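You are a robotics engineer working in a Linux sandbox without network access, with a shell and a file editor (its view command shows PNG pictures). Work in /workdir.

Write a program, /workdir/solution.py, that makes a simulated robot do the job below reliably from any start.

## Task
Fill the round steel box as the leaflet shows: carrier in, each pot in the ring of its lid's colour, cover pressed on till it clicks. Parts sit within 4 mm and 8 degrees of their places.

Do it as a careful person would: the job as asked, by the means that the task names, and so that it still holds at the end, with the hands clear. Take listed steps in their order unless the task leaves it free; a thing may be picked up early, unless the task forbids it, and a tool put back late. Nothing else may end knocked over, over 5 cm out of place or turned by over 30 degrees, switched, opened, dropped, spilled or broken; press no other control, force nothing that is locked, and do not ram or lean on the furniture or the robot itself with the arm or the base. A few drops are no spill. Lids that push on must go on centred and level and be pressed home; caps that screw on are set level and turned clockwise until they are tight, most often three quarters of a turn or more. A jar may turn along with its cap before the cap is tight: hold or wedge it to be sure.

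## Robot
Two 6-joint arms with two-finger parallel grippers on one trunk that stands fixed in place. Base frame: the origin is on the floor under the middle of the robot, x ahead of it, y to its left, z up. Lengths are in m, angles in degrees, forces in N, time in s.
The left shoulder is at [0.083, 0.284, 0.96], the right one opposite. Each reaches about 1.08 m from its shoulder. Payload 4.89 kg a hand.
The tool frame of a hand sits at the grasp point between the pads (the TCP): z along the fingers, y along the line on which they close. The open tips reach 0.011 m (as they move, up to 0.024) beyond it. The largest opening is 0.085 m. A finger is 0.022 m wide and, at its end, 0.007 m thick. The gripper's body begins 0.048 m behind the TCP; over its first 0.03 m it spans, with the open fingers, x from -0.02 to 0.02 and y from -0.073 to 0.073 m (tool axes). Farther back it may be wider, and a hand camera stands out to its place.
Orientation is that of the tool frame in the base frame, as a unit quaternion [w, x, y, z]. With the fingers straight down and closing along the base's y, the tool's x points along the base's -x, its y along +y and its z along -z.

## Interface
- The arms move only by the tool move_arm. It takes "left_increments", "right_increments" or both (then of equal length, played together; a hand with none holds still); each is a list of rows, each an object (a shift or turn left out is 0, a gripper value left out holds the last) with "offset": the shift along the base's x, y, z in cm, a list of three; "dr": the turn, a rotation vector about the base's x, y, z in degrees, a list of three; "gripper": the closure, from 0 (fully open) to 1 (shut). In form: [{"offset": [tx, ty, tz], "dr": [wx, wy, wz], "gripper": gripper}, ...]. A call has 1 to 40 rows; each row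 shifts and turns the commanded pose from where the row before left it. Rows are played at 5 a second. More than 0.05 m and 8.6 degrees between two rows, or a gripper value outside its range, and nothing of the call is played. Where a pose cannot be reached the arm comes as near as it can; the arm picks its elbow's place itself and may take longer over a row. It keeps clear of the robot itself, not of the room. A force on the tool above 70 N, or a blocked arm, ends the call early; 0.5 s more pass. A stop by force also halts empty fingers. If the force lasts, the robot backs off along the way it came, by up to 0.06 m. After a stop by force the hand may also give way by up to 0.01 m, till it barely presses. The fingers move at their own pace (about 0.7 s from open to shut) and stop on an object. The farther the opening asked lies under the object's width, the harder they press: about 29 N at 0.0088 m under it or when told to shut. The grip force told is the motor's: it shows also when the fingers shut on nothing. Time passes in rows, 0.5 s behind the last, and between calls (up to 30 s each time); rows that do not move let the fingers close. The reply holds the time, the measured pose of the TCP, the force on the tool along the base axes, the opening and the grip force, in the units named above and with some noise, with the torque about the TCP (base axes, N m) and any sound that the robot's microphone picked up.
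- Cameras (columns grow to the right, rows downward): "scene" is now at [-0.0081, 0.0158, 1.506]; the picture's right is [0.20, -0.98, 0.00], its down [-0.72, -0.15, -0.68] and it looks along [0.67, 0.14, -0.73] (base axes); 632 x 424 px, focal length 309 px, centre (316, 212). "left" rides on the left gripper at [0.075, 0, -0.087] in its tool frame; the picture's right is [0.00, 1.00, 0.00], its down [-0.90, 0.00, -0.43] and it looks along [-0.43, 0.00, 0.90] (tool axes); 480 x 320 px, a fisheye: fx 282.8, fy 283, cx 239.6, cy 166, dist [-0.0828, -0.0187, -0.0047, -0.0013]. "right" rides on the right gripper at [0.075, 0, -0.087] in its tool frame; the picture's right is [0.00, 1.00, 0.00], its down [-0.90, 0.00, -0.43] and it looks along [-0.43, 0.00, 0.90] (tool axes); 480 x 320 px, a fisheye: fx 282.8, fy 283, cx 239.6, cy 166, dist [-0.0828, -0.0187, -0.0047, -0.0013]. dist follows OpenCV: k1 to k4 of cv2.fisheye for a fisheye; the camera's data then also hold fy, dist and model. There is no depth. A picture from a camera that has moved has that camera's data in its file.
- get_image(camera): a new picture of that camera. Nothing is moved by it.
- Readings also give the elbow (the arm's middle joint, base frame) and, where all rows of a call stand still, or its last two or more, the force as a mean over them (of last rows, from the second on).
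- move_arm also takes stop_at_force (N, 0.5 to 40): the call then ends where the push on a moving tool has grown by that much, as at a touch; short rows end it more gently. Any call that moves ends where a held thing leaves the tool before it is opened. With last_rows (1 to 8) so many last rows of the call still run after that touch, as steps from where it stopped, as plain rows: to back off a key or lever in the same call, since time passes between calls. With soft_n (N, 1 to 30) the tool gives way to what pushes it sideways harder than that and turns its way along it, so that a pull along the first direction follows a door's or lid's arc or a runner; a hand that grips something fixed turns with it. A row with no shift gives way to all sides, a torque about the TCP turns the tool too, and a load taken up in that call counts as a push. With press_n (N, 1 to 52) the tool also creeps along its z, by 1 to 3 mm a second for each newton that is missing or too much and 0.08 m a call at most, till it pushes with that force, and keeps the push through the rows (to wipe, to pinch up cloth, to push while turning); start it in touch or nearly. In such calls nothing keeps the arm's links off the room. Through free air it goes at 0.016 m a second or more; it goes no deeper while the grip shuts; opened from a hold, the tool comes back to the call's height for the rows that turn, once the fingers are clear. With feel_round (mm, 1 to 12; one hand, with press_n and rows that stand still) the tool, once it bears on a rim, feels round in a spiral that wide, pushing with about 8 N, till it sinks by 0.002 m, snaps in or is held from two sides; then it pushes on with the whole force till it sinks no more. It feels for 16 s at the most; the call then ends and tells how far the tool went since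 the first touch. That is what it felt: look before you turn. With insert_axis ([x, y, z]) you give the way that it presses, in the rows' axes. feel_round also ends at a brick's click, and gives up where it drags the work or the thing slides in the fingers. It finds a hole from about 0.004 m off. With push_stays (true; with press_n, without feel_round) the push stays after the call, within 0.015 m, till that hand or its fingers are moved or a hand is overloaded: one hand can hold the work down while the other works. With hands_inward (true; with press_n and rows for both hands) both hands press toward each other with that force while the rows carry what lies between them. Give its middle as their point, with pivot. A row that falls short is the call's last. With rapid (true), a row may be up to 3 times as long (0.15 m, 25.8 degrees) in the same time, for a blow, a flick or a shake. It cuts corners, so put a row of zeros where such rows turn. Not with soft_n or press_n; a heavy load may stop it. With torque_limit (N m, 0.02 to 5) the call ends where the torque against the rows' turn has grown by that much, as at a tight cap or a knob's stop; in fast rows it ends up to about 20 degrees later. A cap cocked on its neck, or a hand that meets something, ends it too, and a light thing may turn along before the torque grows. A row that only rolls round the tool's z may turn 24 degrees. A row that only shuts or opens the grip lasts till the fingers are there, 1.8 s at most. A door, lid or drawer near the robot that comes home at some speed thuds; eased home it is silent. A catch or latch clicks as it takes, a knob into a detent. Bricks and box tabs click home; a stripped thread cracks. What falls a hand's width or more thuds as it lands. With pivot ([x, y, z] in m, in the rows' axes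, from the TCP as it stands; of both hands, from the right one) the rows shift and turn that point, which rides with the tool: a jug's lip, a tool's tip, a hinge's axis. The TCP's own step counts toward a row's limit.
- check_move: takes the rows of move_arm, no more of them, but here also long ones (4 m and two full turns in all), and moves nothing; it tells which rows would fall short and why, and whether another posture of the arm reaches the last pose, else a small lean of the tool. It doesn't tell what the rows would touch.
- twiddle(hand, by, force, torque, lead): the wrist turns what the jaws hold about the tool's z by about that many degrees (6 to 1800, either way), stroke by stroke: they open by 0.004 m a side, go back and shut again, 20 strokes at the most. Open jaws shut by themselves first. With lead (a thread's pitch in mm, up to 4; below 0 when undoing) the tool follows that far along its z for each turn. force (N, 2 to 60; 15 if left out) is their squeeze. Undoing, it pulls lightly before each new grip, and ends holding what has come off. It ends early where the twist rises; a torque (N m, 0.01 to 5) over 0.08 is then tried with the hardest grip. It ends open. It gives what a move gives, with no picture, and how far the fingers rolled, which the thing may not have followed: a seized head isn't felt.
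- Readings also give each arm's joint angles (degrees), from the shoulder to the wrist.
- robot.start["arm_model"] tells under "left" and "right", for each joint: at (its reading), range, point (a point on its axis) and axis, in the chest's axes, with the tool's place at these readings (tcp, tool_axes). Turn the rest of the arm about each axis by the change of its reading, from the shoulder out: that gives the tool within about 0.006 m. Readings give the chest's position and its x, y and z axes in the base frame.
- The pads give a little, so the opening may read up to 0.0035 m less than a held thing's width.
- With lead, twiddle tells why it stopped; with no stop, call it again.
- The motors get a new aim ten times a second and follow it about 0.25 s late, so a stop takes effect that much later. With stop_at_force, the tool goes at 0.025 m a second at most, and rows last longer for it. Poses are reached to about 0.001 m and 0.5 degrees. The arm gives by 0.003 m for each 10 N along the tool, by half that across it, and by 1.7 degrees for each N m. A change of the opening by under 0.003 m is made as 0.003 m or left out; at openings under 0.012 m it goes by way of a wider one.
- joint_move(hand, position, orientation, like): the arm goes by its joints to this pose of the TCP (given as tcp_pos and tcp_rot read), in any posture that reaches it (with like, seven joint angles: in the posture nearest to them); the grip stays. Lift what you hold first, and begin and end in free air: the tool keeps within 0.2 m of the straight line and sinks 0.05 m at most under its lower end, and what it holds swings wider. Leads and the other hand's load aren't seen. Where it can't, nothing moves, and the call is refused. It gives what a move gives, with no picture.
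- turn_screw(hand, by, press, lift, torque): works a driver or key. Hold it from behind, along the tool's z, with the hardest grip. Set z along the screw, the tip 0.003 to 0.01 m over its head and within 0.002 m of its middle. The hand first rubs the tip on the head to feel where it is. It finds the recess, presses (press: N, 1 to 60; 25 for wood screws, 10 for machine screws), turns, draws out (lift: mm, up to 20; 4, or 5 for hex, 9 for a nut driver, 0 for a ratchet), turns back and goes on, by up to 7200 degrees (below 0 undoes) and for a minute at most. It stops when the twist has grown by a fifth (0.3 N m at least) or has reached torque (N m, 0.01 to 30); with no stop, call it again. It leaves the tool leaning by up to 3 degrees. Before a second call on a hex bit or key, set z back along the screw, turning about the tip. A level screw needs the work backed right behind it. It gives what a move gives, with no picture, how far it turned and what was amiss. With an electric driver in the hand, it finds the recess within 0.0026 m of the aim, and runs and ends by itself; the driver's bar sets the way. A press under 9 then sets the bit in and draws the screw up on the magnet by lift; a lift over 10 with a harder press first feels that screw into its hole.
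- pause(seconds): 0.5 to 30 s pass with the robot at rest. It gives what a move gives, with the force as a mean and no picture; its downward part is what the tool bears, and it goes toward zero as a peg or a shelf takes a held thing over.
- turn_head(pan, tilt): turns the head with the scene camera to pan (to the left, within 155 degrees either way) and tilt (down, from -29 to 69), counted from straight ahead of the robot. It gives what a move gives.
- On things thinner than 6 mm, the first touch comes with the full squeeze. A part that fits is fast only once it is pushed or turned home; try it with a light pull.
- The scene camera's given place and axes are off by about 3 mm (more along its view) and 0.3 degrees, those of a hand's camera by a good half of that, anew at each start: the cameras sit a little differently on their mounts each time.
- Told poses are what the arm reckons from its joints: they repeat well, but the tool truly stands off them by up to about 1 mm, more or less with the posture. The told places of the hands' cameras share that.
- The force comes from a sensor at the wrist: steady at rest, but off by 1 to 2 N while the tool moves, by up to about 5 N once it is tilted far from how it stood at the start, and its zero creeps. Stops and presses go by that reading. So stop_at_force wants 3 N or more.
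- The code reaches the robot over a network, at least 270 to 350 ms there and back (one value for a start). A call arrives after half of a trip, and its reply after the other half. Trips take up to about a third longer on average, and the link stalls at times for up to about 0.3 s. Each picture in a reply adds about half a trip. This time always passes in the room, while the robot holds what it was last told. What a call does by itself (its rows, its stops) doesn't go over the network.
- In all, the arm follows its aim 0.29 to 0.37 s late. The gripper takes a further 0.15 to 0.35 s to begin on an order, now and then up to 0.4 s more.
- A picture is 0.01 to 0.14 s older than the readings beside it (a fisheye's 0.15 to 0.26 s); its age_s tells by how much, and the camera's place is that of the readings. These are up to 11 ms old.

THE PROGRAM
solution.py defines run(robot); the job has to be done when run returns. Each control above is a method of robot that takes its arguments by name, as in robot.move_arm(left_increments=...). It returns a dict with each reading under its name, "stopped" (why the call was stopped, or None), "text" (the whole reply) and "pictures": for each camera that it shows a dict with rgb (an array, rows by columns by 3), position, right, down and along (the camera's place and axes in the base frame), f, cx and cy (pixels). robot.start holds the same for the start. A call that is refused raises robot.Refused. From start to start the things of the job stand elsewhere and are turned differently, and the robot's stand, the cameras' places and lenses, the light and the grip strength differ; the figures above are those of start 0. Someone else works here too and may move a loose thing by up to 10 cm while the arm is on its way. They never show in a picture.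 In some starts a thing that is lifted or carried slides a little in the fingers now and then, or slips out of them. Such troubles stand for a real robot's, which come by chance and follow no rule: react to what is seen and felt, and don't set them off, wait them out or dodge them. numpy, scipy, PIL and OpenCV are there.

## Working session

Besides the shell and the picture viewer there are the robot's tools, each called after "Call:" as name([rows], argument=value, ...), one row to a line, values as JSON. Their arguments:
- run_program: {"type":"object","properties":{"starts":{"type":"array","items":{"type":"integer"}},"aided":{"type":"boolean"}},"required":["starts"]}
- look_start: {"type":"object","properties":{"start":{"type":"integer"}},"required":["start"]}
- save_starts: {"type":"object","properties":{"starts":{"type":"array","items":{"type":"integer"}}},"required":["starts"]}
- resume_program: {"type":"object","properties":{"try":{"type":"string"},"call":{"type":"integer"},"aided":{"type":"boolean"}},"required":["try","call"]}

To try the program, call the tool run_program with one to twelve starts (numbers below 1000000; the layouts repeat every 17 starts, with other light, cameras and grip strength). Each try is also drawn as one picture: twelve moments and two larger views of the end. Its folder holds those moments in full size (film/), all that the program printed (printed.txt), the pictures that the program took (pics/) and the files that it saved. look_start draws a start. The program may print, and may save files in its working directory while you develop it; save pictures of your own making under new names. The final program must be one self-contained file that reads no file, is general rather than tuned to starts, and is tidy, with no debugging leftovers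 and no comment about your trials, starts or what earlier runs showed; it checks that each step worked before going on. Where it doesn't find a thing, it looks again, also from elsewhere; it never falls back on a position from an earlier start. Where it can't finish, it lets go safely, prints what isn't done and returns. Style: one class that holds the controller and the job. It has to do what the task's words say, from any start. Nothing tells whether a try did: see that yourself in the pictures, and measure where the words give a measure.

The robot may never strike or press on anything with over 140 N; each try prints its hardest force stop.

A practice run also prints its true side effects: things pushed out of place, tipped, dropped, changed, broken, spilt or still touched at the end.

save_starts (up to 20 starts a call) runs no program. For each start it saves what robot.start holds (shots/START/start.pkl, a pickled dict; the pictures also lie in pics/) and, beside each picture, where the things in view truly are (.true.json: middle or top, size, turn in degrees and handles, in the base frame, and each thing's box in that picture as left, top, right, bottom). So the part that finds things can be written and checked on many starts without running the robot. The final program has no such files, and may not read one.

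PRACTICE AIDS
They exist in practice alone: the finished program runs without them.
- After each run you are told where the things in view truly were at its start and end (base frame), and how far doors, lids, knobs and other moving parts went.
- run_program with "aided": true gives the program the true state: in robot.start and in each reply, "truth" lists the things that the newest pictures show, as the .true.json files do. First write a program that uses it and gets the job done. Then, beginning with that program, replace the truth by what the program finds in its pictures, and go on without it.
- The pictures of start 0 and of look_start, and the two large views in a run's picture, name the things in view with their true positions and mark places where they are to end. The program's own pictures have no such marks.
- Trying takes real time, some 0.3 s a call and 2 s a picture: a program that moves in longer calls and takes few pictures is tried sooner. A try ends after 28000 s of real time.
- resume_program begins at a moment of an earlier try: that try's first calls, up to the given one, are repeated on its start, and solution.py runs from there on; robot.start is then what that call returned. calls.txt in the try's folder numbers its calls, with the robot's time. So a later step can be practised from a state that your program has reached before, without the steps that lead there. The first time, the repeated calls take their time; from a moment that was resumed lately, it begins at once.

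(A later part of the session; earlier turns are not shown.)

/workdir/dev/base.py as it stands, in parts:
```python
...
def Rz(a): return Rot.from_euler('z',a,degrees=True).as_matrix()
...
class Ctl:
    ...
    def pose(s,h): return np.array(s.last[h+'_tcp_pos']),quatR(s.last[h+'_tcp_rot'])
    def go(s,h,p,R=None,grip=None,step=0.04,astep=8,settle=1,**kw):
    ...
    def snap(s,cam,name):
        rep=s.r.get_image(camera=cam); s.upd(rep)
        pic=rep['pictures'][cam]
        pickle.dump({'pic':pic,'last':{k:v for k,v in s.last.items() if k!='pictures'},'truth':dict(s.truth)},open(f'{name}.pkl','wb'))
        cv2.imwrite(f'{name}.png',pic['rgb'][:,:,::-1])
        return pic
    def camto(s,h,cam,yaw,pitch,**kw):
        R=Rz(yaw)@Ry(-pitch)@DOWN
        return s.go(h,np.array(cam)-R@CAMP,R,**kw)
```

Call:
run_program(starts=[0], aided=true)

```text
start 0: the program ran to its end; ended at 56 s after 38 calls; force stops 0; side effects: none; picture: runs/003_start0/film.png
truly, at the start (base frame, m): round steel box middle [0.787, 0.2, 0.757], turned -45.0 degrees; pot carrier middle [0.602, 0.333, 0.772], turned -30.0 degrees; almond pot middle [0.625, 0.072, 0.769], turned 166.0 degrees; cashew pot middle [0.67, -0.006, 0.769], turned -170.0 degrees; pistachio pot middle [0.828, -0.081, 0.769], turned 144.0 degrees; turmeric pot middle [0.489, 0.199, 0.769], turned -80.0 degrees; cardamom pot middle [0.881, -0.146, 0.769], turned 161.0 degrees; saffron pot middle [0.733, 0.032, 0.769], turned -135.0 degrees; clear cover middle [0.933, 0.047, 0.774], turned -49.0 degrees; leaflet middle [0.951, 0.364, 0.873], turned -46.0 degrees
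truly, at the end (base frame, m): round steel box middle [0.787, 0.2, 0.757], turned -45.0 degrees; pot carrier middle [0.602, 0.333, 0.772], turned -30.0 degrees; almond pot middle [0.625, 0.072, 0.769], turned 166.0 degrees; cashew pot middle [0.67, -0.006, 0.769], turned -170.0 degrees; pistachio pot middle [0.828, -0.081, 0.769], turned 144.0 degrees; turmeric pot middle [0.489, 0.199, 0.769], turned -80.0 degrees; cardamom pot middle [0.881, -0.146, 0.769], turned 161.0 degrees; saffron pot middle [0.733, 0.032, 0.769], turned -135.0 degrees; clear cover middle [0.933, 0.047, 0.774], turned -49.0 degrees; red gift box left inner wall middle [1.012, -0.174, 0.741], turned to 0.0 degrees (shut 90.0, open 0.0)
truly, parts that move: red gift box left inner wall turns from 90 (shut) to 0 (open) degrees: 0 at the start, 0 to 0 on the way, 0 at the end; red gift box left lid wing turns from 90 (shut) to 0 (open) degrees: 0 at the start, 0 to 0 on the way, 0 at the end; red gift box left back ear turns from 90 (shut) to 0 (open) degrees: 0 at the start, 0 to 0 on the way, 0 at the end; red gift box left outer wall turns from 90 (shut) to 0 (open) degrees: -0 at the start, -0 to -0 on the way, -0 at the end; red gift box left front ear turns from 90 (shut) to 0 (open) degrees: -0 at the start, -0 to -0 on the way, -0 at the end; red gift box left wall top turns from 90 (shut) to 0 (open) degrees: 0 at the start, 0 to 0 on the way, 0 at the end
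 [11.5, 47.1]
go left [0.7837 0.3805 0.9946] err mm [-0.4  0.6  0.3] ang [ 0.23 -0.26 -0.29] None t 10.4 F [1.0, -3.7, -0.3] w 0.0851 pics []
go left [0.8756 0.2886 0.9946] err mm [ 0.6 -0.  -0.4] ang [-0.04  0.05  0.44] None t 13.0 F [0.8, -3.9, -0.3] w 0.0851 pics []
go left [0.9675 0.1967 0.9946] err mm [-0.  -0.7  0.4] ang [-0.06  0.24 -0.06] None t 15.6 F [1.2, -3.5, -0.2] w 0.0851 pics []
go left [0.9675 0.1967 0.9046] err mm [-0.6  0.7 -0.1] ang [ 0.04 -0.11  0.03] None t 18.0 F [0.8, -3.5, 0.1] w 0.0851 pics []
go left [0.8756 0.2886 0.9046] err mm [-0.1 -0.2  0. ] ang [-0.06 -0.15 -0.  ] None t 20.6 F [1.4, -4.1, -0.2] w 0.0851 pics []
go left [0.7837 0.3805 0.9046] err mm [ 0.7 -0.3  0.6] ang [ 0.35  0.02 -0.19] None t 23.2 F [1.4, -3.7, -0.1] w 0.0851 pics []
go left [0.7344 0.3302 1.0052] err mm [ 0.2  0.3 -0.6] ang [-0.06  0.14 -0.03] None t 25.8 F [1.4, -3.9, -0.6] w 0.0851 pics []
go left [0.6059 0.3369 0.8966] err mm [-0.8 -0.2  0.6] ang [-0.09 -0.11 -0.03] None t 28.4 F [-0.9, 1.3, 1.1] w 0.0851 pics []
go left [0.5506 0.2816 0.8739] err mm [ 1.1 -0.3 -0.6] ang [0.14 0.11 0.04] None t 31.2 F [0.9, -1.6, 0.2] w 0.0851 pics []
go left [0.5517 0.2813 0.9533] err mm [-0.5  0.2  0. ] ang [-0.02  0.11 -0.1 ] None t 33.3 F [0.8, -2.3, -0.3] w 0.0851 pics []
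go left [0.7909 0.2039 0.8966] err mm [-0.7  0.5 -0.3] ang [0.16 0.03 0.45] None t 36.0 F [-0.9, 1.1, 0.3] w 0.0851 pics []
go left [0.7356 0.1486 0.8739] err mm [ 0.3 -0.6 -0.1] ang [-0.02  0.07 -0.35] None t 38.7 F [1.2, -2.2, 0.2] w 0.0851 pics []
go left [0.7359 0.148  0.9538] err mm [-0.4 -0.1  0.2] ang [-0.06  0.1   0.11] None t 40.9 F [0.9, -2.2, 0.2] w 0.0851 pics []
go left [0.9369 0.0509 0.8966] err mm [-51.4  24.5  14.3] ang [ 5.95 -6.59 -0.08] None t 43.3 F [-0.9, 0.6, 0.8] w 0.0851 pics []
go left [ 0.8816 -0.0044  0.8739] err mm [-0.9 -0.1 -0.2] ang [-0.08  0.25  0.29] None t 45.9 F [0.7, -1.6, 0.1] w 0.0851 pics []
go left [ 0.8807 -0.0045  0.9537] err mm [-0.5  1.4 -1. ] ang [-0.22 -0.58 -0.21] None t 48.2 F [0.7, -2.2, -0.2] w 0.0851 pics []
go left [0.7369 0.0359 0.8966] err mm [ 0.5 -0.6  1.2] ang [0.46 0.12 0.11] None t 50.3 F [-0.4, 1.0, 0.2] w 0.0851 pics []
go left [ 0.6816 -0.0194  0.8739] err mm [ 0.4  0.  -0.5] ang [-0.17  0.37 -0.23] None t 53.1 F [0.9, -2.1, 0.0] w 0.0851 pics []
go left [ 0.682  -0.0194  0.9534] err mm [-0.3 -0.5  0.3] ang [0. 0. 0.] None t 55.4 F [0.9, -2.2, -0.2] w 0.0851 pics []
dict_keys(['stopped', 'text', 'taken', 'truth', 'pictures'])
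taken
```

```bash
cd /workdir/runs/003_start0; ls . pics film; head -30 printed.txt | cut -c1-400; head -12 calls.txt | cut -c1-200; cat > /workdir/dev/mont.py <<'EOF'
import sys,cv2,numpy as np
out=sys.argv[1]; cols=int(sys.argv[2]); sc=float(sys.argv[3]); rot=int(sys.argv[4]); fs=sys.argv[5:]
ims=[]
for f in fs:
    im=cv2.imread(f)
    if rot: im=cv2.rotate(im,cv2.ROTATE_180)
    im=cv2.resize(im,None,fx=sc,fy=sc,interpolation=cv2.INTER_CUBIC)
    cv2.putText(im,'/'.join(f.split('/')[-3:])[-40:],(3,12),0,0.4,(0,255,255),1)
    ims.append(im)
H=max(i.shape[0] for i in ims); W=max(i.shape[1] for i in ims)
ims=[cv2.copyMakeBorder(i,0,H-i.shape[0],0,W-i.shape[1],0) for i in ims]
while len(ims)%cols: ims.append(ims[0]*0)
cv2.imwrite(out,np.vstack([np.hstack(ims[i:i+cols]) for i in range(0,len(ims),cols)]))
EOF
find . -name "leaf*"
```

```text
.:
box0.pkl
box0.png
box1.pkl
box1.png
calls.txt
carrier0.pkl
carrier0.png
carrier1.pkl
carrier1.png
cover0.pkl
cover0.png
cover1.pkl
cover1.png
film
film.png
leaf0.pkl
leaf0.png
leaf1.pkl
leaf1.png
leaf2.pkl
leaf2.png
leaf3.pkl
leaf3.png
leaf4.pkl
leaf4.png
leaf5.pkl
leaf5.png
leaf6.pkl
leaf6.png
pics
pot0.pkl
pot0.png
pot1.pkl
pot1.png
printed.txt
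solution.py

film:
00_0s.png
01_8s.png
02_13s.png
03_18s.png
04_24s.png
05_29s.png
06_36s.png
07_43s.png
08_50s.png
09_55s.png
10_56s.png
11_56s.png

pics:
000_left.json
000_left.png
000_right.json
000_right.png
000_scene.json
000_scene.png
005_left.json
005_left.png
007_left.json
007_left.png
010_left.json
010_left.png
012_left.json
012_left.png
014_left.json
014_left.png
017_left.json
017_left.png
019_left.json
019_left.png
023_left.json
023_left.png
026_left.json
026_left.png
030_left.json
030_left.png
032_left.json
032_left.png
036_left.json
036_left.png
038_left.json
038_left.png
042_left.json
042_left.png
044_left.json
044_left.png
047_scene.json
047_scene.png
<class 'list'> [{'name': 'round steel box', 'centre': [0.787, 0.2, 0.757], 'size': [0.188, 0.188, 0.034], 'yaw': -45.0, 'tilt': 0, 'foot_top_z': [0.74, 0.774]}, {'name': 'pot carrier', 'centre': [0.602, 0.333, 0.772], 'size': [0.17, 0.17, 0.064], 'yaw': -30.0, 'tilt': 0, 'foot_top_z': [0.74, 0.804]}, {'name': 'almond pot', 'centre': [0.625, 0.072, 0.769], 'size': [0.047, 0.047, 0.058], 'yaw': 166.
go right [ 0.5  -0.4   1.05] err mm [0.2 0.3 0.4] ang [ 0.11  0.   -0.  ] None t 2.4 F [0.5, 0.5, -0.7] w 0.0851 pics []
go left [0.55 0.2  1.1 ] err mm [0.5 0.  0. ] ang [0. 0. 0.] None t 4.8 F [0.5, 0.3, 0.0] w 0.0851 pics []
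go left [0.7964 0.2094 1.0148] err mm [-0.6  0.3 -0.7] ang [-0.22  0.12  0.1 ] None t 7.6 F [1.4, -3.2, -0.5] w 0.0851 pics []
time: 7.6
left_tcp_pos: [0.7958, 0.2097, 1.0141]
left_tcp_rot: [0.276, -0.366, 0.881, 0.114]
left_force: [1.4, -3.2, -0.5]
left_ft_torque: [0.41, 0.14, 0.26]
left_grip_width: 0.0851
left_grip_force: 0.0
left_joint angles: [14.9, 33.3, 0.0, 76.9, 129.5, 119.6, 54.9]
left_elbow: [0.2838, 0.3529, 1.3151]
right_tcp_pos: [0.5005, -0.3999, 1.0502]
right_tcp_rot: [0.0, -0.001, 1.0, 0.0]
right_force: [0.1, 0.8, -0.4]
right_ft_torque: [-0.09, 0.01, 0.0]
right_grip_width: 0.0851
right_grip_force: 0.1
right_joint angles: [-15.0, -8.4, 0.0, 111.4, 103.0, 90.0, -15.2]
right_elbow: [0.002, -0.3969, 1.38]
left joints allow a turn about the tool's z of: [230.0, -120.0]
chest position: [-0.0, -0.0001, 0.9599]
chest axes: [[1.0, -0.0001, 0.0], [0.0001, 1.0, 0.0], [0.0, 0.0, 1.0]]
head pan, tilt: [11.5, 47.1]
go left [0.7837 0.3805 0.9946] err mm [-0.4  0.6  0.3] ang [ 0.23 -0.26 -0.29] None t 10.4 F [1.0, -3.7, -0.3] w 0.0851 pics []
go left [0.8756 0.2886 0.9946] err mm [ 0.6 -0.  -0.4] ang [-0.04  0.05  0.44] None t 13.0 F [0.8, -3.9, -0.3] w 0.0851 pics []
go left [0.9675 0.1967 0.9946] err mm [-0.  -0.7  0.4] ang [-0.06  0.24 -0.06] None t 15.6 F [1.2, -3.5, -0.2] w 0.0851 pics []
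go left [0.9675 0.1967 0.9046] err mm [-0.6  0.7 -0.1] ang [ 0.04 -0.11  0.03] None t 18.0 F [0.8, -3.5, 0.1] w 0.0851 pics []
go left [0.8756 0.2886 0.9046] err mm [-0.1 -0.2  0. ] ang [-0.06 -0.15 -0.  ] None t 20.6 F [1.4, -4.1, -0.2] w 0.0851 pics []
1 2.4 s move_arm
2 4.8 s move_arm
3 7.6 s move_arm
4 8.0 s get_image
5 10.4 s move_arm
6 10.9 s get_image
7 13.0 s move_arm
8 13.4 s get_image
9 15.6 s move_arm
10 16.0 s get_image
11 18.0 s move_arm
12 18.4 s get_image
./leaf2.png
./leaf6.pkl
./leaf1.png
./leaf2.pkl
./leaf1.pkl
./leaf4.pkl
./leaf6.png
./leaf5.pkl
./leaf0.png
./leaf4.png
./leaf3.png
./leaf0.pkl
./leaf5.png
./leaf3.pkl
```

```bash
cd /workdir/runs/003_start0; python3 ../../dev/mont.py /workdir/m0.png 2 2 1 leaf0.png leaf1.png leaf2.png leaf3.png;  python3 ../../dev/mont.py /workdir/m1.png 2 2 1 leaf4.png leaf5.png leaf6.png; python3 ../../dev/mont.py /workdir/m2.png 2 2 1 carrier0.png carrier1.png box0.png box1.png; python3 ../../dev/mont.py /workdir/m3.png 2 2 1 cover0.png cover1.png pot0.png pot1.png
```

```text
(no output)
```

View /workdir/m0.png

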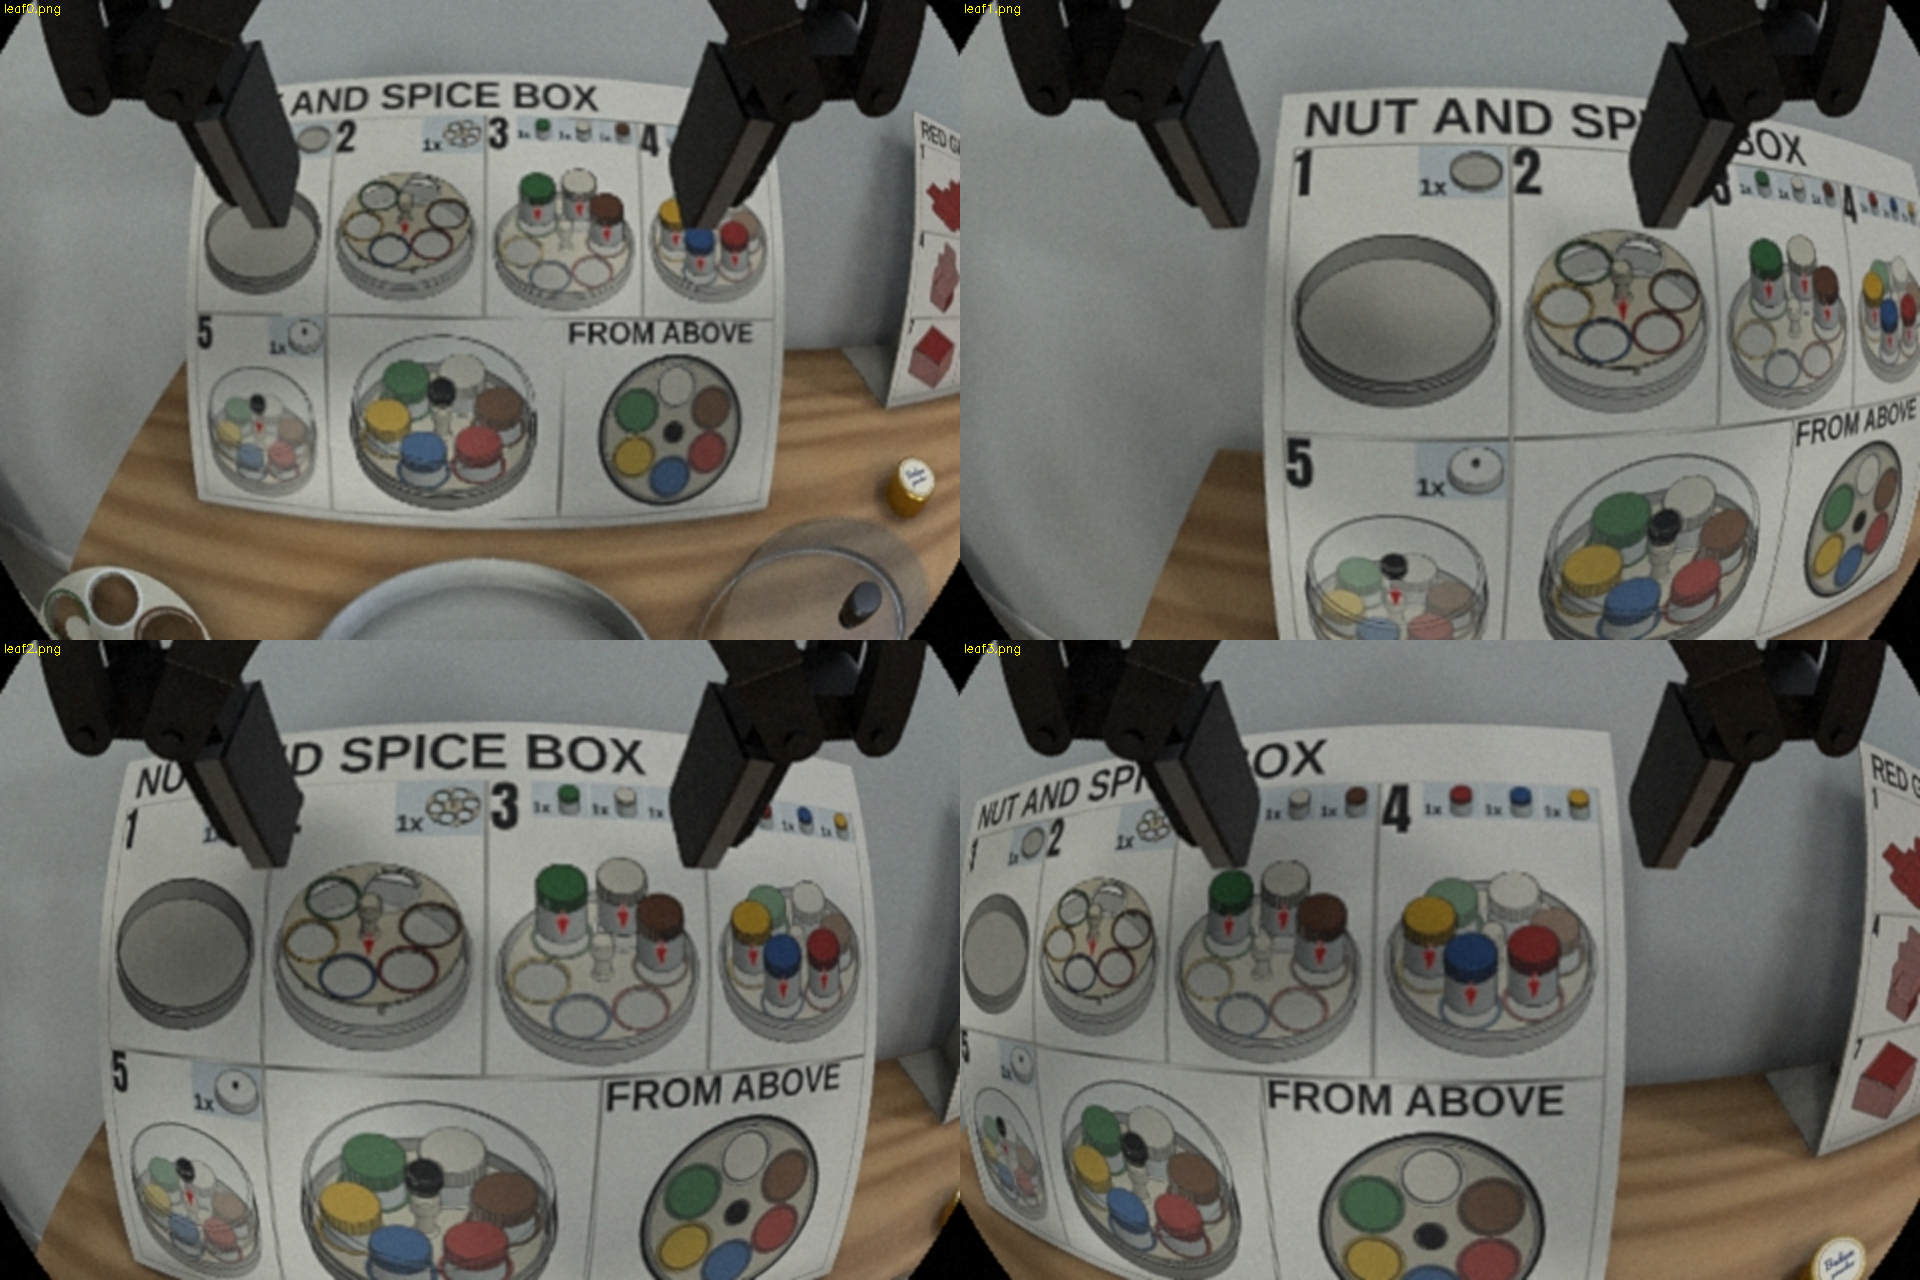

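View /workdir/m1.png

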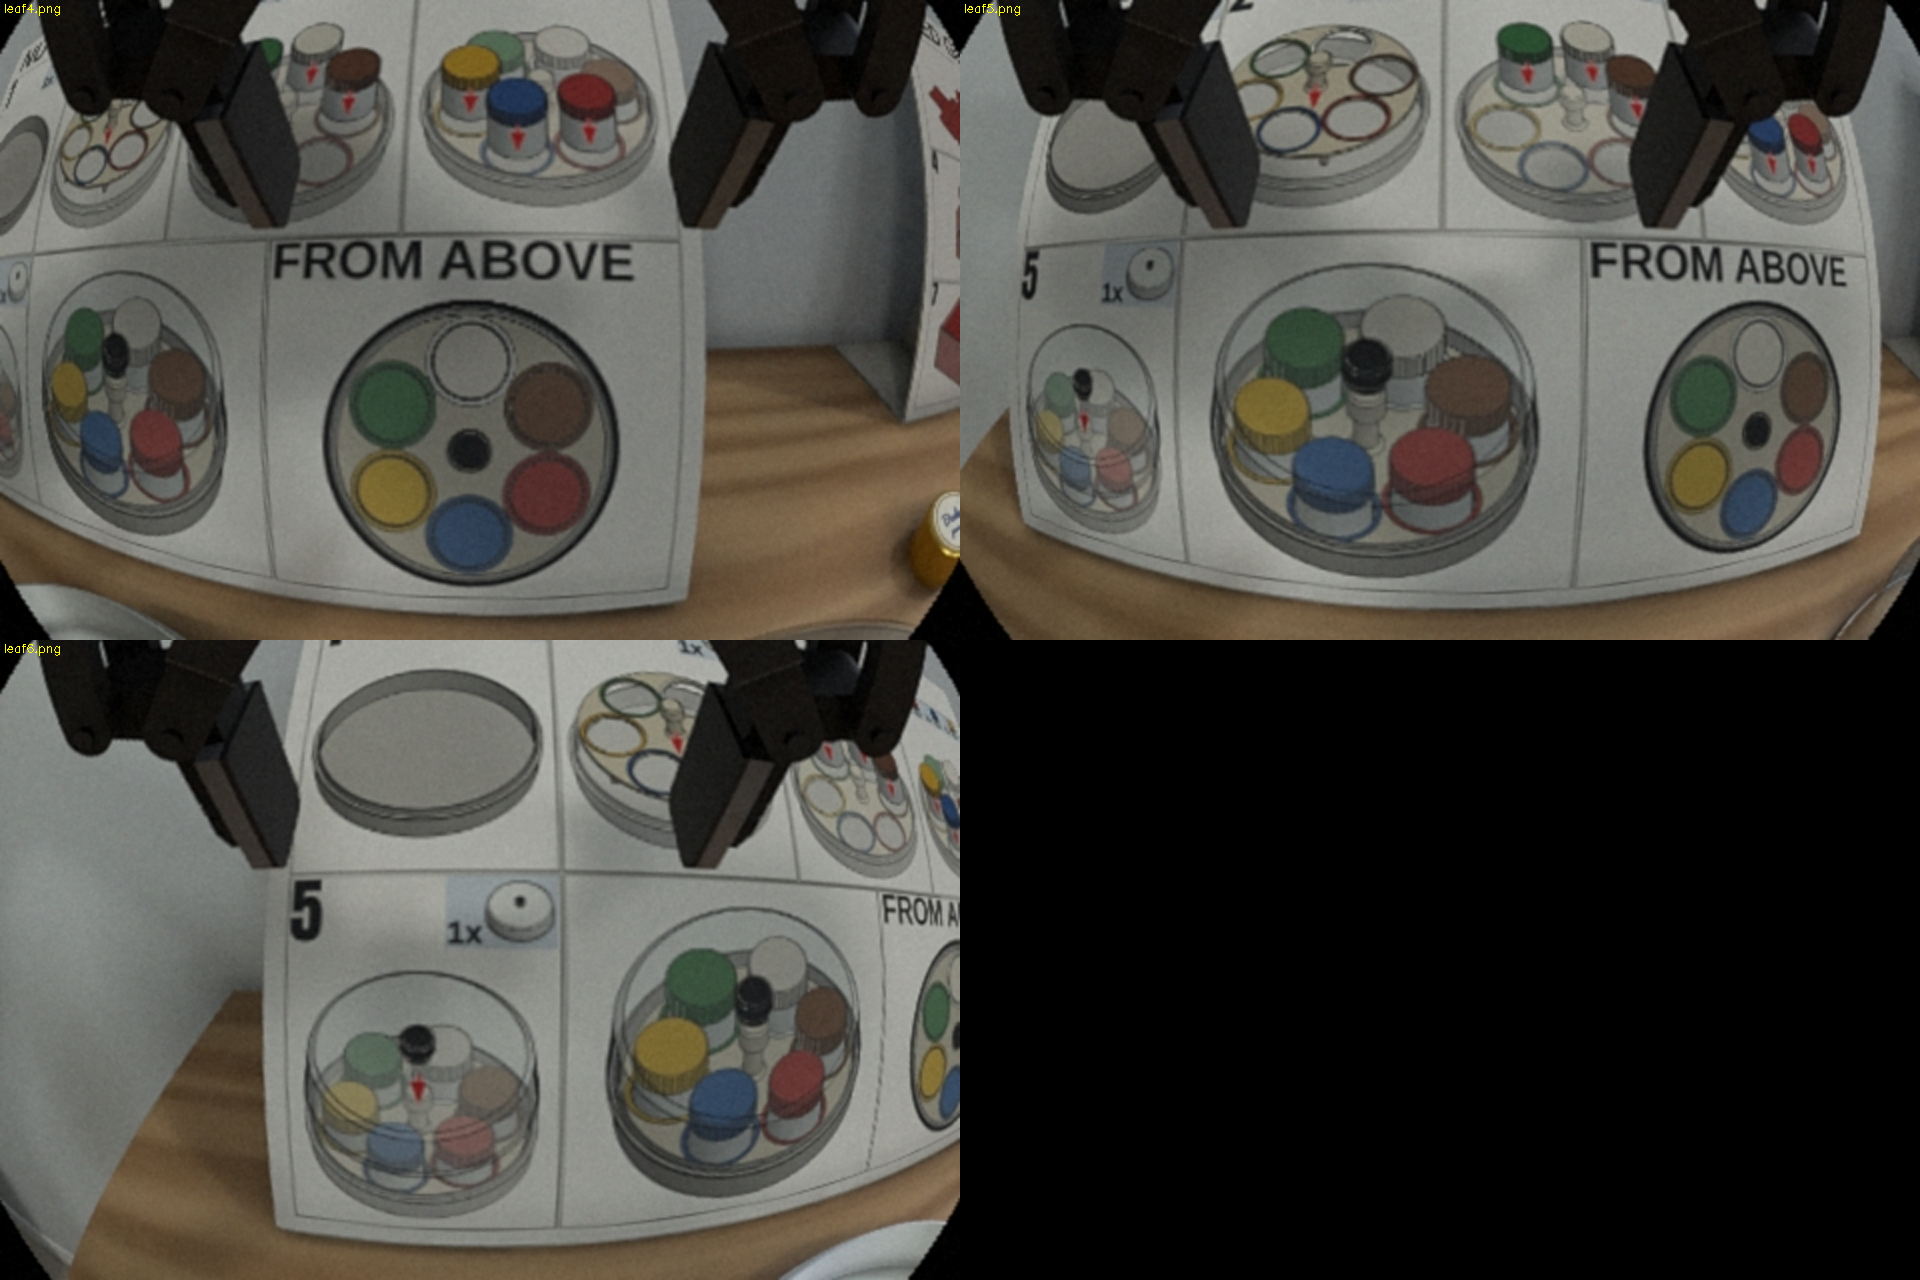

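View /workdir/m2.png

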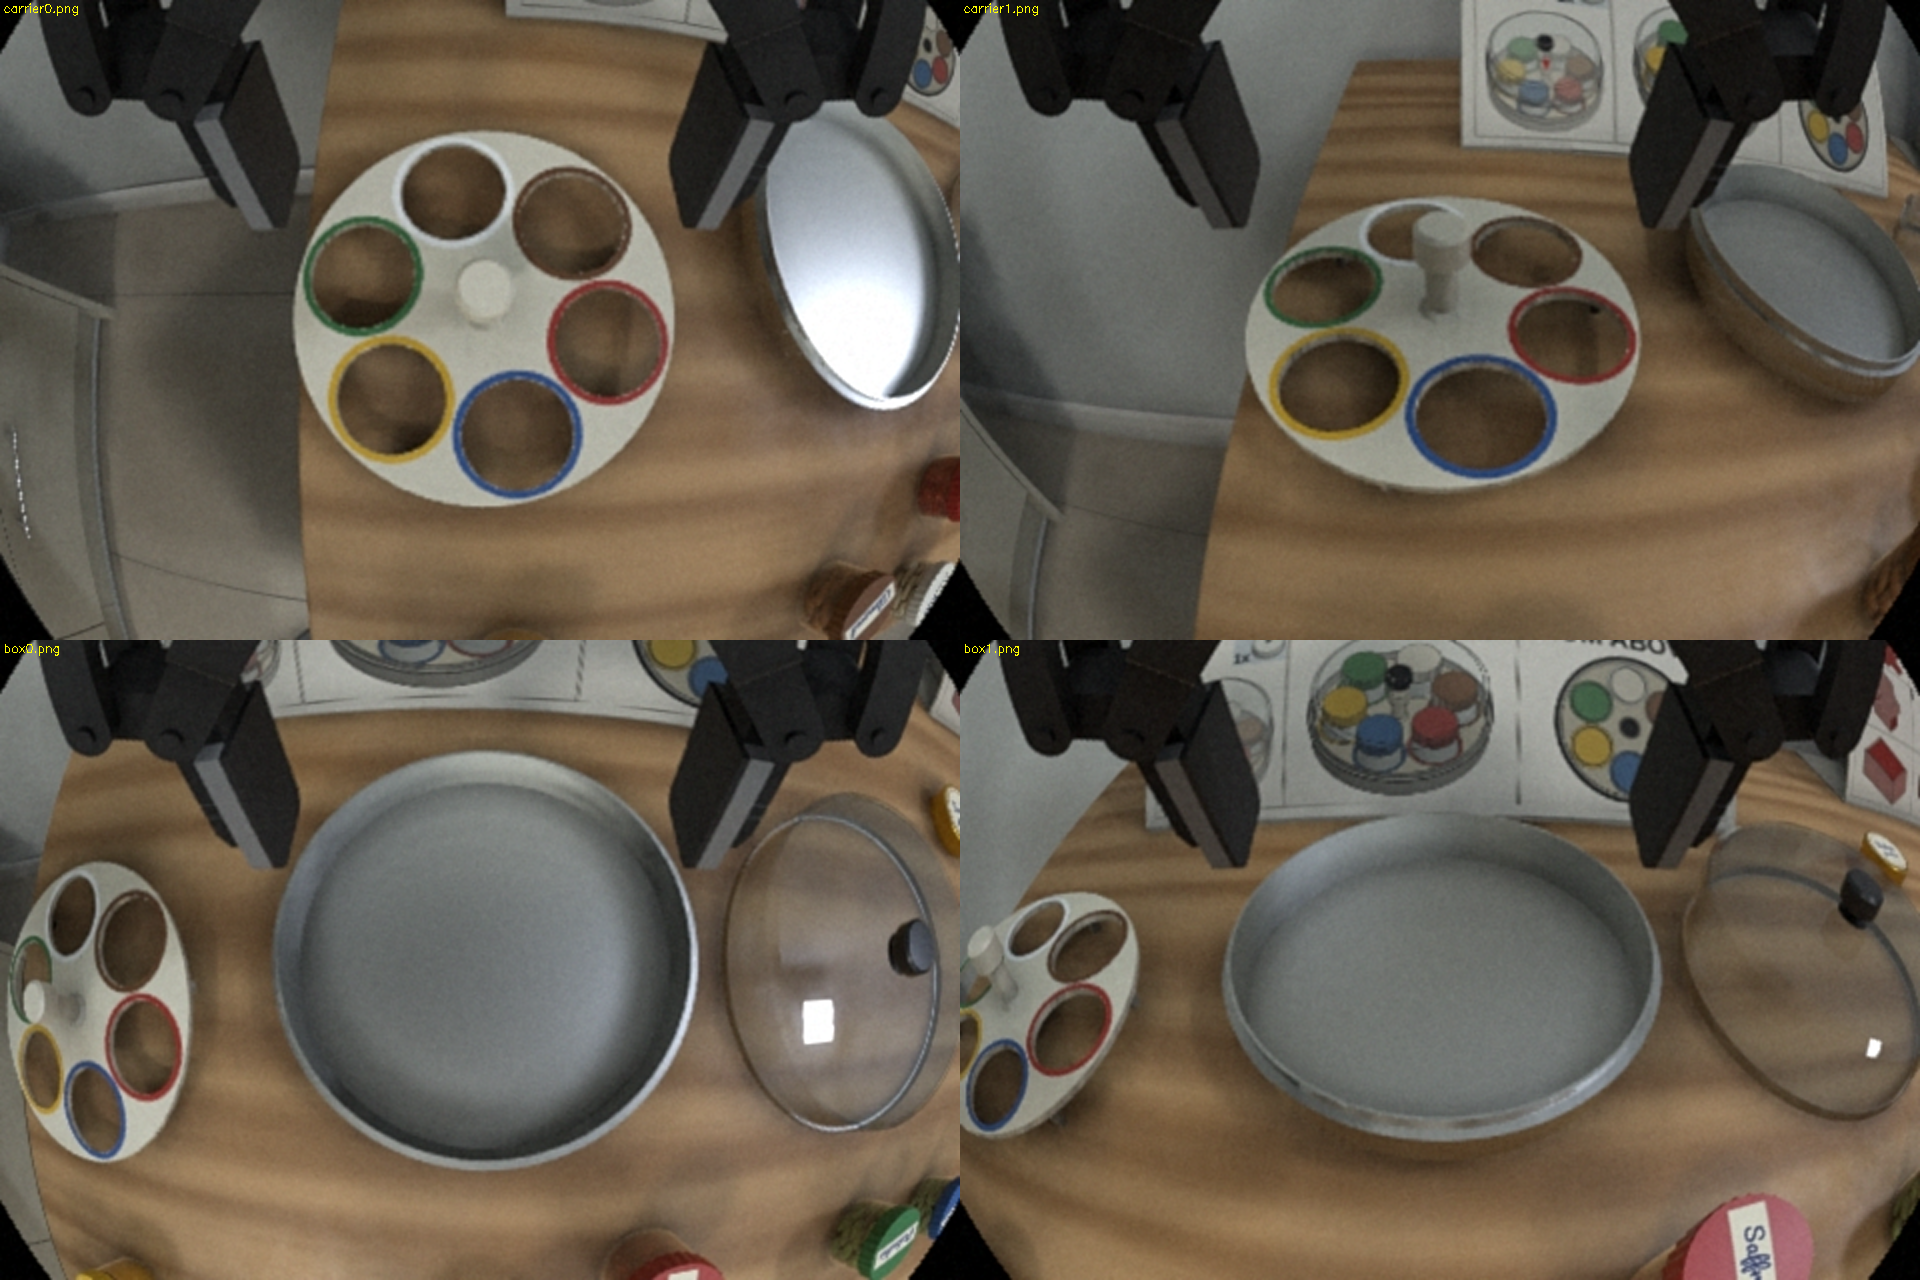

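View /workdir/m3.png

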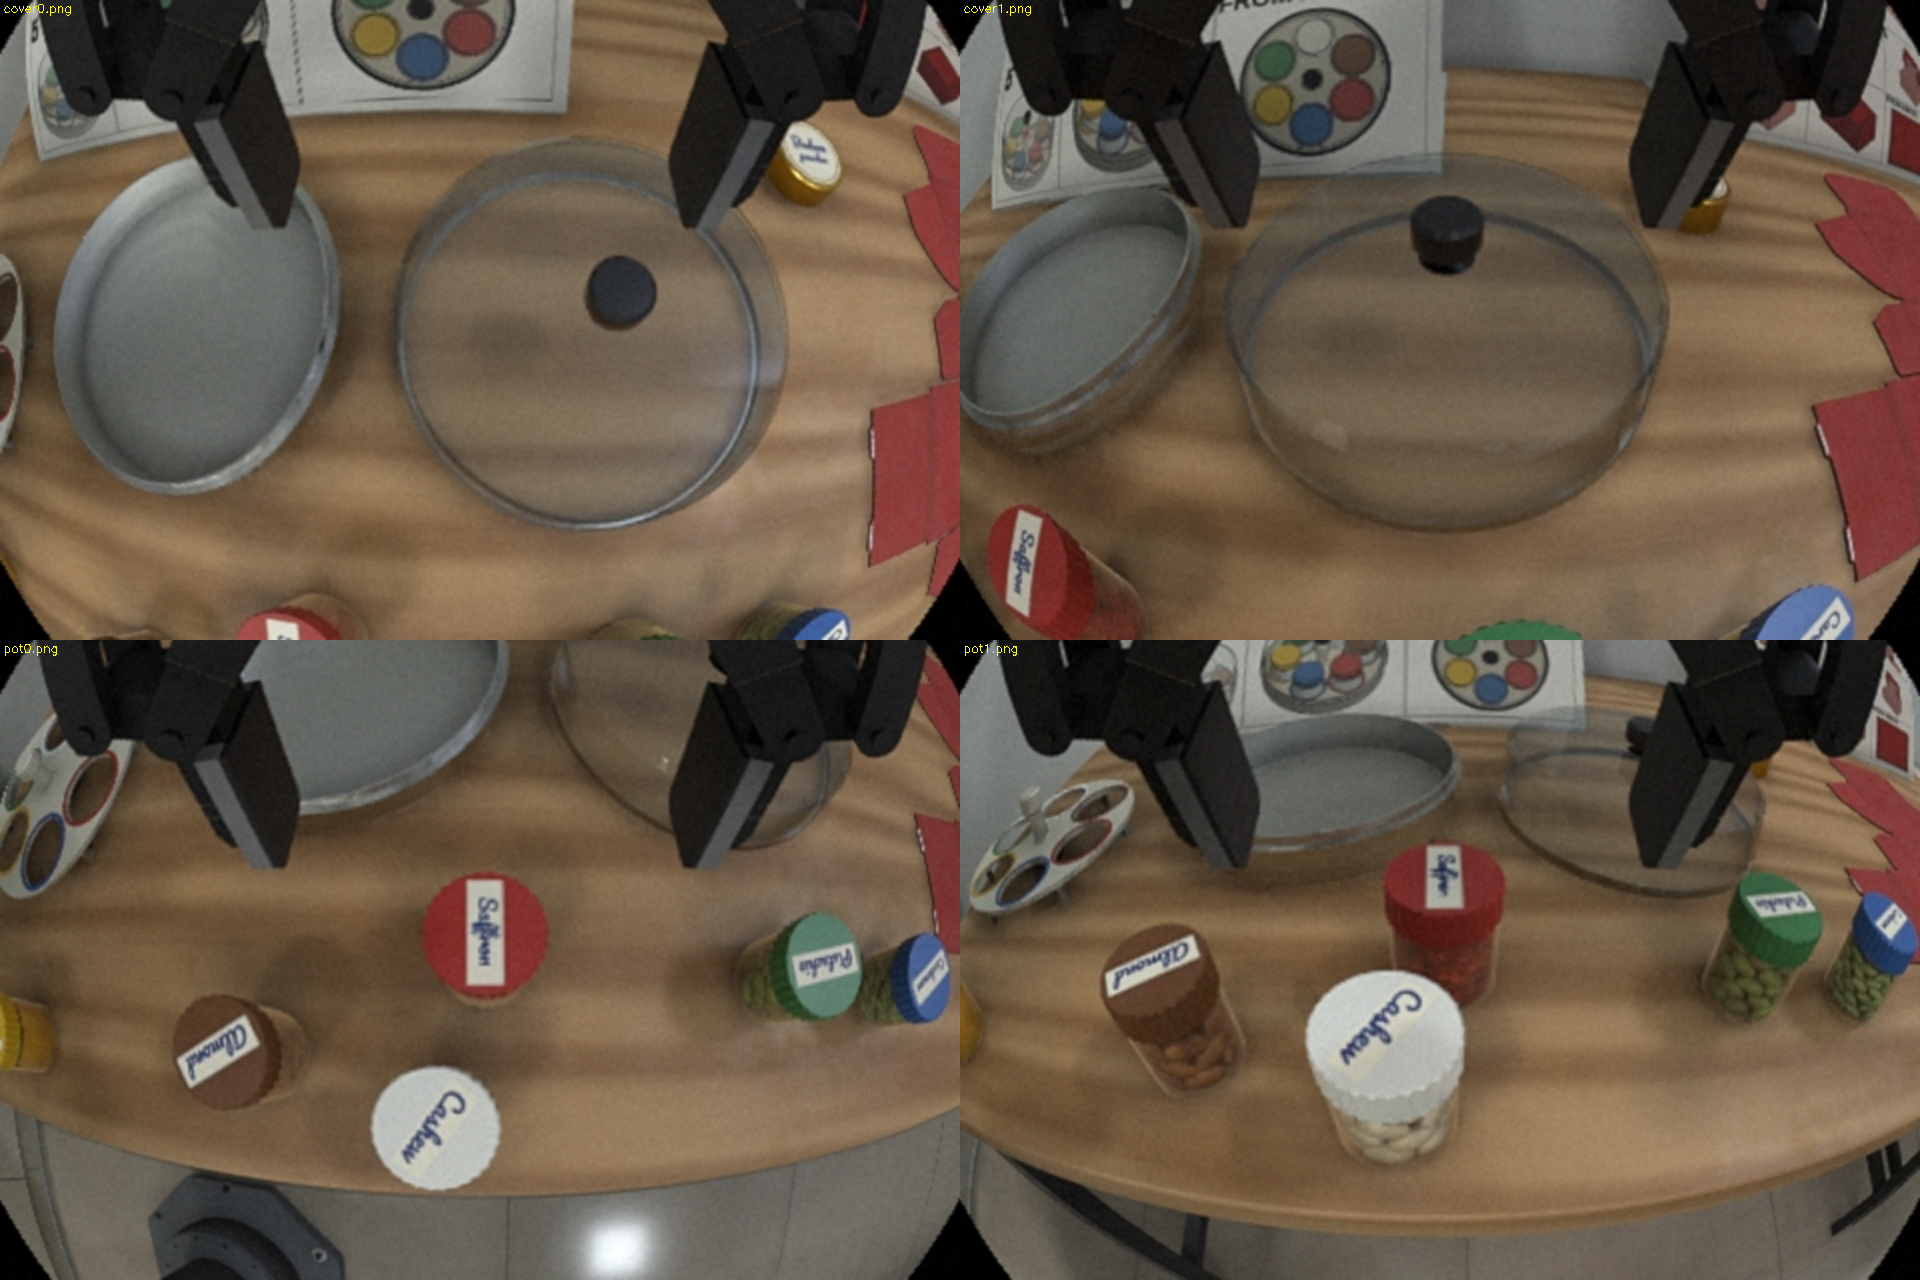

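```bash
cd /workdir; cat > dev/e2.py <<'EOF'
def run(robot):
    c=Ctl(robot)
    T=c.truth
    c.go('right',[0.5,-0.45,1.05])
    c.go('left',[0.45,0.2,1.05])
    def view(name,p,yaw,elev,dist):
        # elev: angle of the optical axis from straight down
        d=Rz(yaw)@np.array([np.sin(np.radians(elev)),0,-np.cos(np.radians(elev))])
        c.camto('left',np.array(p)-d*dist,yaw,elev-25.5,settle=2)
        c.snap('left',name)
    def up(): 
        p=c.pose('left')[0]; p[2]=0.93; c.go('left',p)
    p=np.array(T['pot carrier']['centre'])
    for i,(yaw,el,dist) in enumerate([(45,0,0.2),(135,5,0.2),(-45,5,0.2),(-110,5,0.2),(0,25,0.19),(-30,60,0.2),(-45,80,0.23)]):
        view(f'car{i}',p,yaw,el,dist); up()
    p=np.array(T['round steel box']['centre'])
    for i,(yaw,el,dist) in enumerate([(45,5,0.22),(-45,15,0.22),(110,10,0.22),(45,55,0.22),(45,70,0.24)]):
        view(f'box{i}',p,yaw,el,dist); up()
    p=np.array(T['clear cover']['centre'])
    for i,(yaw,el,dist) in enumerate([(0,20,0.22),(-45,25,0.22),(-20,55,0.22),(-30,72,0.25)]):
        view(f'cov{i}',p,yaw,el,dist); up()
    p=np.array(T['saffron pot']['centre'])
    for i,(yaw,el,dist) in enumerate([(45,0,0.2),(-45,10,0.2),(45,60,0.17),(45,88,0.17)]):
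        view(f'pot{i}',p,yaw,el,dist); up()
    for g in (0.3,0.45,0.6,0.75,1.0):
        rep=c.go('left',c.pose('left')[0],grip=g,settle=6); c.snap('left',f'grip{int(g*100)}')
EOF
cat dev/base.py dev/e2.py > solution.py
```

```text
(no output)
```

Call:
run_program(starts=[1], aided=true)

```text
start 1: the program ran to its end; ended at 121 s after 72 calls; force stops 0; side effects: none; picture: runs/004_start1/film.png
truly, at the start (base frame, m): round steel box middle [0.681, 0.165, 0.757], turned -45.0 degrees; pot carrier middle [0.527, 0.313, 0.772], turned -24.0 degrees; almond pot middle [0.558, -0.025, 0.769], turned -76.0 degrees; cashew pot middle [0.374, 0.237, 0.769], turned 8.0 degrees; pistachio pot middle [0.637, 0.009, 0.769], turned -140.0 degrees; turmeric pot middle [0.453, 0.096, 0.769], turned -103.0 degrees; cardamom pot middle [0.672, -0.08, 0.769], turned 6.0 degrees; saffron pot middle [0.327, 0.163, 0.769], turned -9.0 degrees; clear cover middle [0.823, -0.006, 0.774], turned -45.0 degrees; leaflet middle [0.833, 0.344, 0.873], turned -44.0 degrees; red gift box left front ear middle [0.904, -0.333, 0.741], turned to -0.0 degrees (shut 90.0, open 0.0); red gift box left inner wall middle [0.906, -0.209, 0.741], turned to 0.0 degrees (shut 90.0, open 0.0); red gift box left wall top middle [0.932, -0.235, 0.741], turned to 0.0 degrees (shut 90.0, open 0.0); red gift box left outer wall middle [0.958, -0.261, 0.741], turned to -0.0 degrees (shut 90.0, open 0.0); red gift box front wall middle [0.981, -0.412, 0.741], turned to 0.0 degrees (shut 90.0, open 0.0)
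truly, at the end (base frame, m): round steel box middle [0.681, 0.165, 0.757], turned -45.0 degrees; pot carrier middle [0.527, 0.313, 0.772], turned -24.0 degrees; almond pot middle [0.558, -0.025, 0.769], turned -76.0 degrees; cashew pot middle [0.374, 0.237, 0.769], turned 8.0 degrees; pistachio pot middle [0.637, 0.009, 0.769], turned -140.0 degrees; turmeric pot middle [0.453, 0.096, 0.769], turned -103.0 degrees; cardamom pot middle [0.672, -0.08, 0.769], turned 6.0 degrees; saffron pot middle [0.327, 0.163, 0.769], turned -9.0 degrees; clear cover middle [0.823, -0.006, 0.774], turned -45.0 degrees
truly, parts that move: red gift box left front ear turns from 90 (shut) to 0 (open) degrees: -0 at the start, -0 to -0 on the way, -0 at the end; red gift box left inner wall turns from 90 (shut) to 0 (open) degrees: 0 at the start, 0 to 0 on the way, 0 at the end; red gift box left wall top turns from 90 (shut) to 0 (open) degrees: 0 at the start, 0 to 0 on the way, 0 at the end; red gift box left outer wall turns from 90 (shut) to 0 (open) degrees: -0 at the start, -0 to -0 on the way, -0 at the end; red gift box front wall turns from 90 (shut) to 0 (open) degrees: 0 at the start, 0 to 0 on the way, 0 at the end; red gift box left back ear turns from 90 (shut) to 0 (open) degrees: 0 at the start, 0 to 0 on the way, 0 at the end; red gift box left lid wing turns from 90 (shut) to 0 (open) degrees: 0 at the start, 0 to 0 on the way, 0 at the end
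5  0.1 -0.5] ang [-0.23 -0.34 -0.1 ] None t 65.9 F [-0.6, -0.1, -0.7] w 0.0853 pics []
go left [ 0.8146 -0.0059  0.93  ] err mm [-0.6 -0.5  0.5] ang [0. 0. 0.] None t 68.0 F [0.3, -0.1, -0.1] w 0.0853 pics []
go left [0.8098 0.0072 0.8857] err mm [ 0.7  0.5 -0.6] ang [ 0.16 -0.32  0.08] None t 70.6 F [0.0, 0.2, 0.5] w 0.0853 pics []
go left [0.8105 0.0077 0.93  ] err mm [-0.2  0.   0.4] ang [0. 0. 0.] None t 72.8 F [0.3, 0.3, 0.0] w 0.0853 pics []
go left [0.7553 0.0187 0.8614] err mm [ 0.1 -0.3  0. ] ang [-0.24  0.26 -0.19] None t 75.1 F [1.2, 1.8, 1.0] w 0.0853 pics []
go left [0.7554 0.0184 0.93  ] err mm [-0.2  0.  -0.1] ang [0. 0. 0.] None t 77.2 F [1.2, 1.1, 1.0] w 0.0853 pics []
go left [0.7165 0.0555 0.8458] err mm [ 0.3 -0.   0.5] ang [0.1  0.03 0.14] None t 79.2 F [2.3, 1.9, 2.0] w 0.0853 pics []
go left [0.7168 0.0555 0.93  ] err mm [-0.4 -0.1 -0.2] ang [0. 0. 0.] None t 81.5 F [1.9, 1.7, 1.4] w 0.0853 pics []
go left [0.3484 0.1844 0.8582] err mm [ 0.5  0.6 -0.4] ang [0.07 0.07 0.22] None t 85.4 F [-0.8, -1.2, 0.7] w 0.0853 pics []
go left [0.3489 0.185  0.93  ] err mm [-0.7 -0.3  0.8] ang [0. 0. 0.] None t 87.6 F [-0.9, -0.5, 0.7] w 0.0853 pics []
go left [0.3371 0.1529 0.8621] err mm [ 1.2 -0.6  0. ] ang [-0.12  0.   -0.35] None t 91.4 F [-0.6, -0.2, 0.7] w 0.0853 pics []
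go left [0.3383 0.1523 0.93  ] err mm [-0.2  0.   0. ] ang [-0.05 -0.12  0.04] None t 93.5 F [-0.4, -0.3, -0.9] w 0.0853 pics []
go left [0.3014 0.1374 0.8248] err mm [ 0.1  0.4 -0.2] ang [-0.09 -0.17 -0.09] None t 97.5 F [1.2, 1.7, 0.5] w 0.0853 pics []
go left [0.3015 0.1378 0.93  ] err mm [-0.3 -0.3  0.3] ang [-0.1   0.23 -0.02] None t 99.8 F [1.6, 1.2, -0.7] w 0.0853 pics []
go left [0.2859 0.1219 0.8013] err mm [ 0.3 -0.4 -0.2] ang [ 0.01 -0.13 -0.03] None t 102.0 F [1.8, 1.6, 1.5] w 0.0853 pics []
go left [0.2862 0.1215 0.93  ] err mm [ 0.5  0.8 -0.5] ang [-0.02  0.06 -0.04] None t 104.5 F [1.4, 2.1, 0.5] w 0.0853 pics []
go left [0.2867 0.1223 0.9295] err mm [0. 0. 0.] ang [0. 0. 0.] None t 107.3 F [1.8, 1.7, 0.3] w 0.0592 pics []
go left [0.2867 0.1223 0.9295] err mm [0. 0. 0.] ang [0. 0. 0.] None t 110.6 F [1.5, 1.7, 0.7] w 0.0472 pics []
go left [0.2867 0.1223 0.9295] err mm [0. 0. 0.] ang [0. 0. 0.] None t 114.1 F [1.4, 1.9, 0.5] w 0.0344 pics []
go left [0.2867 0.1223 0.9295] err mm [0. 0. 0.] ang [0. 0. 0.] None t 117.4 F [1.7, 2.0, 0.7] w 0.0212 pics []
go left [0.2867 0.1223 0.9295] err mm [0. 0. 0.] ang [0. 0. 0.] None t 120.7 F [1.7, 1.8, 0.8] w 0.0 pics []
```

```bash
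cd /workdir/runs/004_start1; python3 ../../dev/mont.py /workdir/m0.png 2 2 1 car0.png car4.png car5.png car6.png;  python3 ../../dev/mont.py /workdir/m1.png 2 2 1 box0.png box4.png cov2.png cov3.png; python3 ../../dev/mont.py /workdir/m2.png 2 2 1 pot0.png pot3.png grip45.png grip100.png
```

```text
(no output)
```

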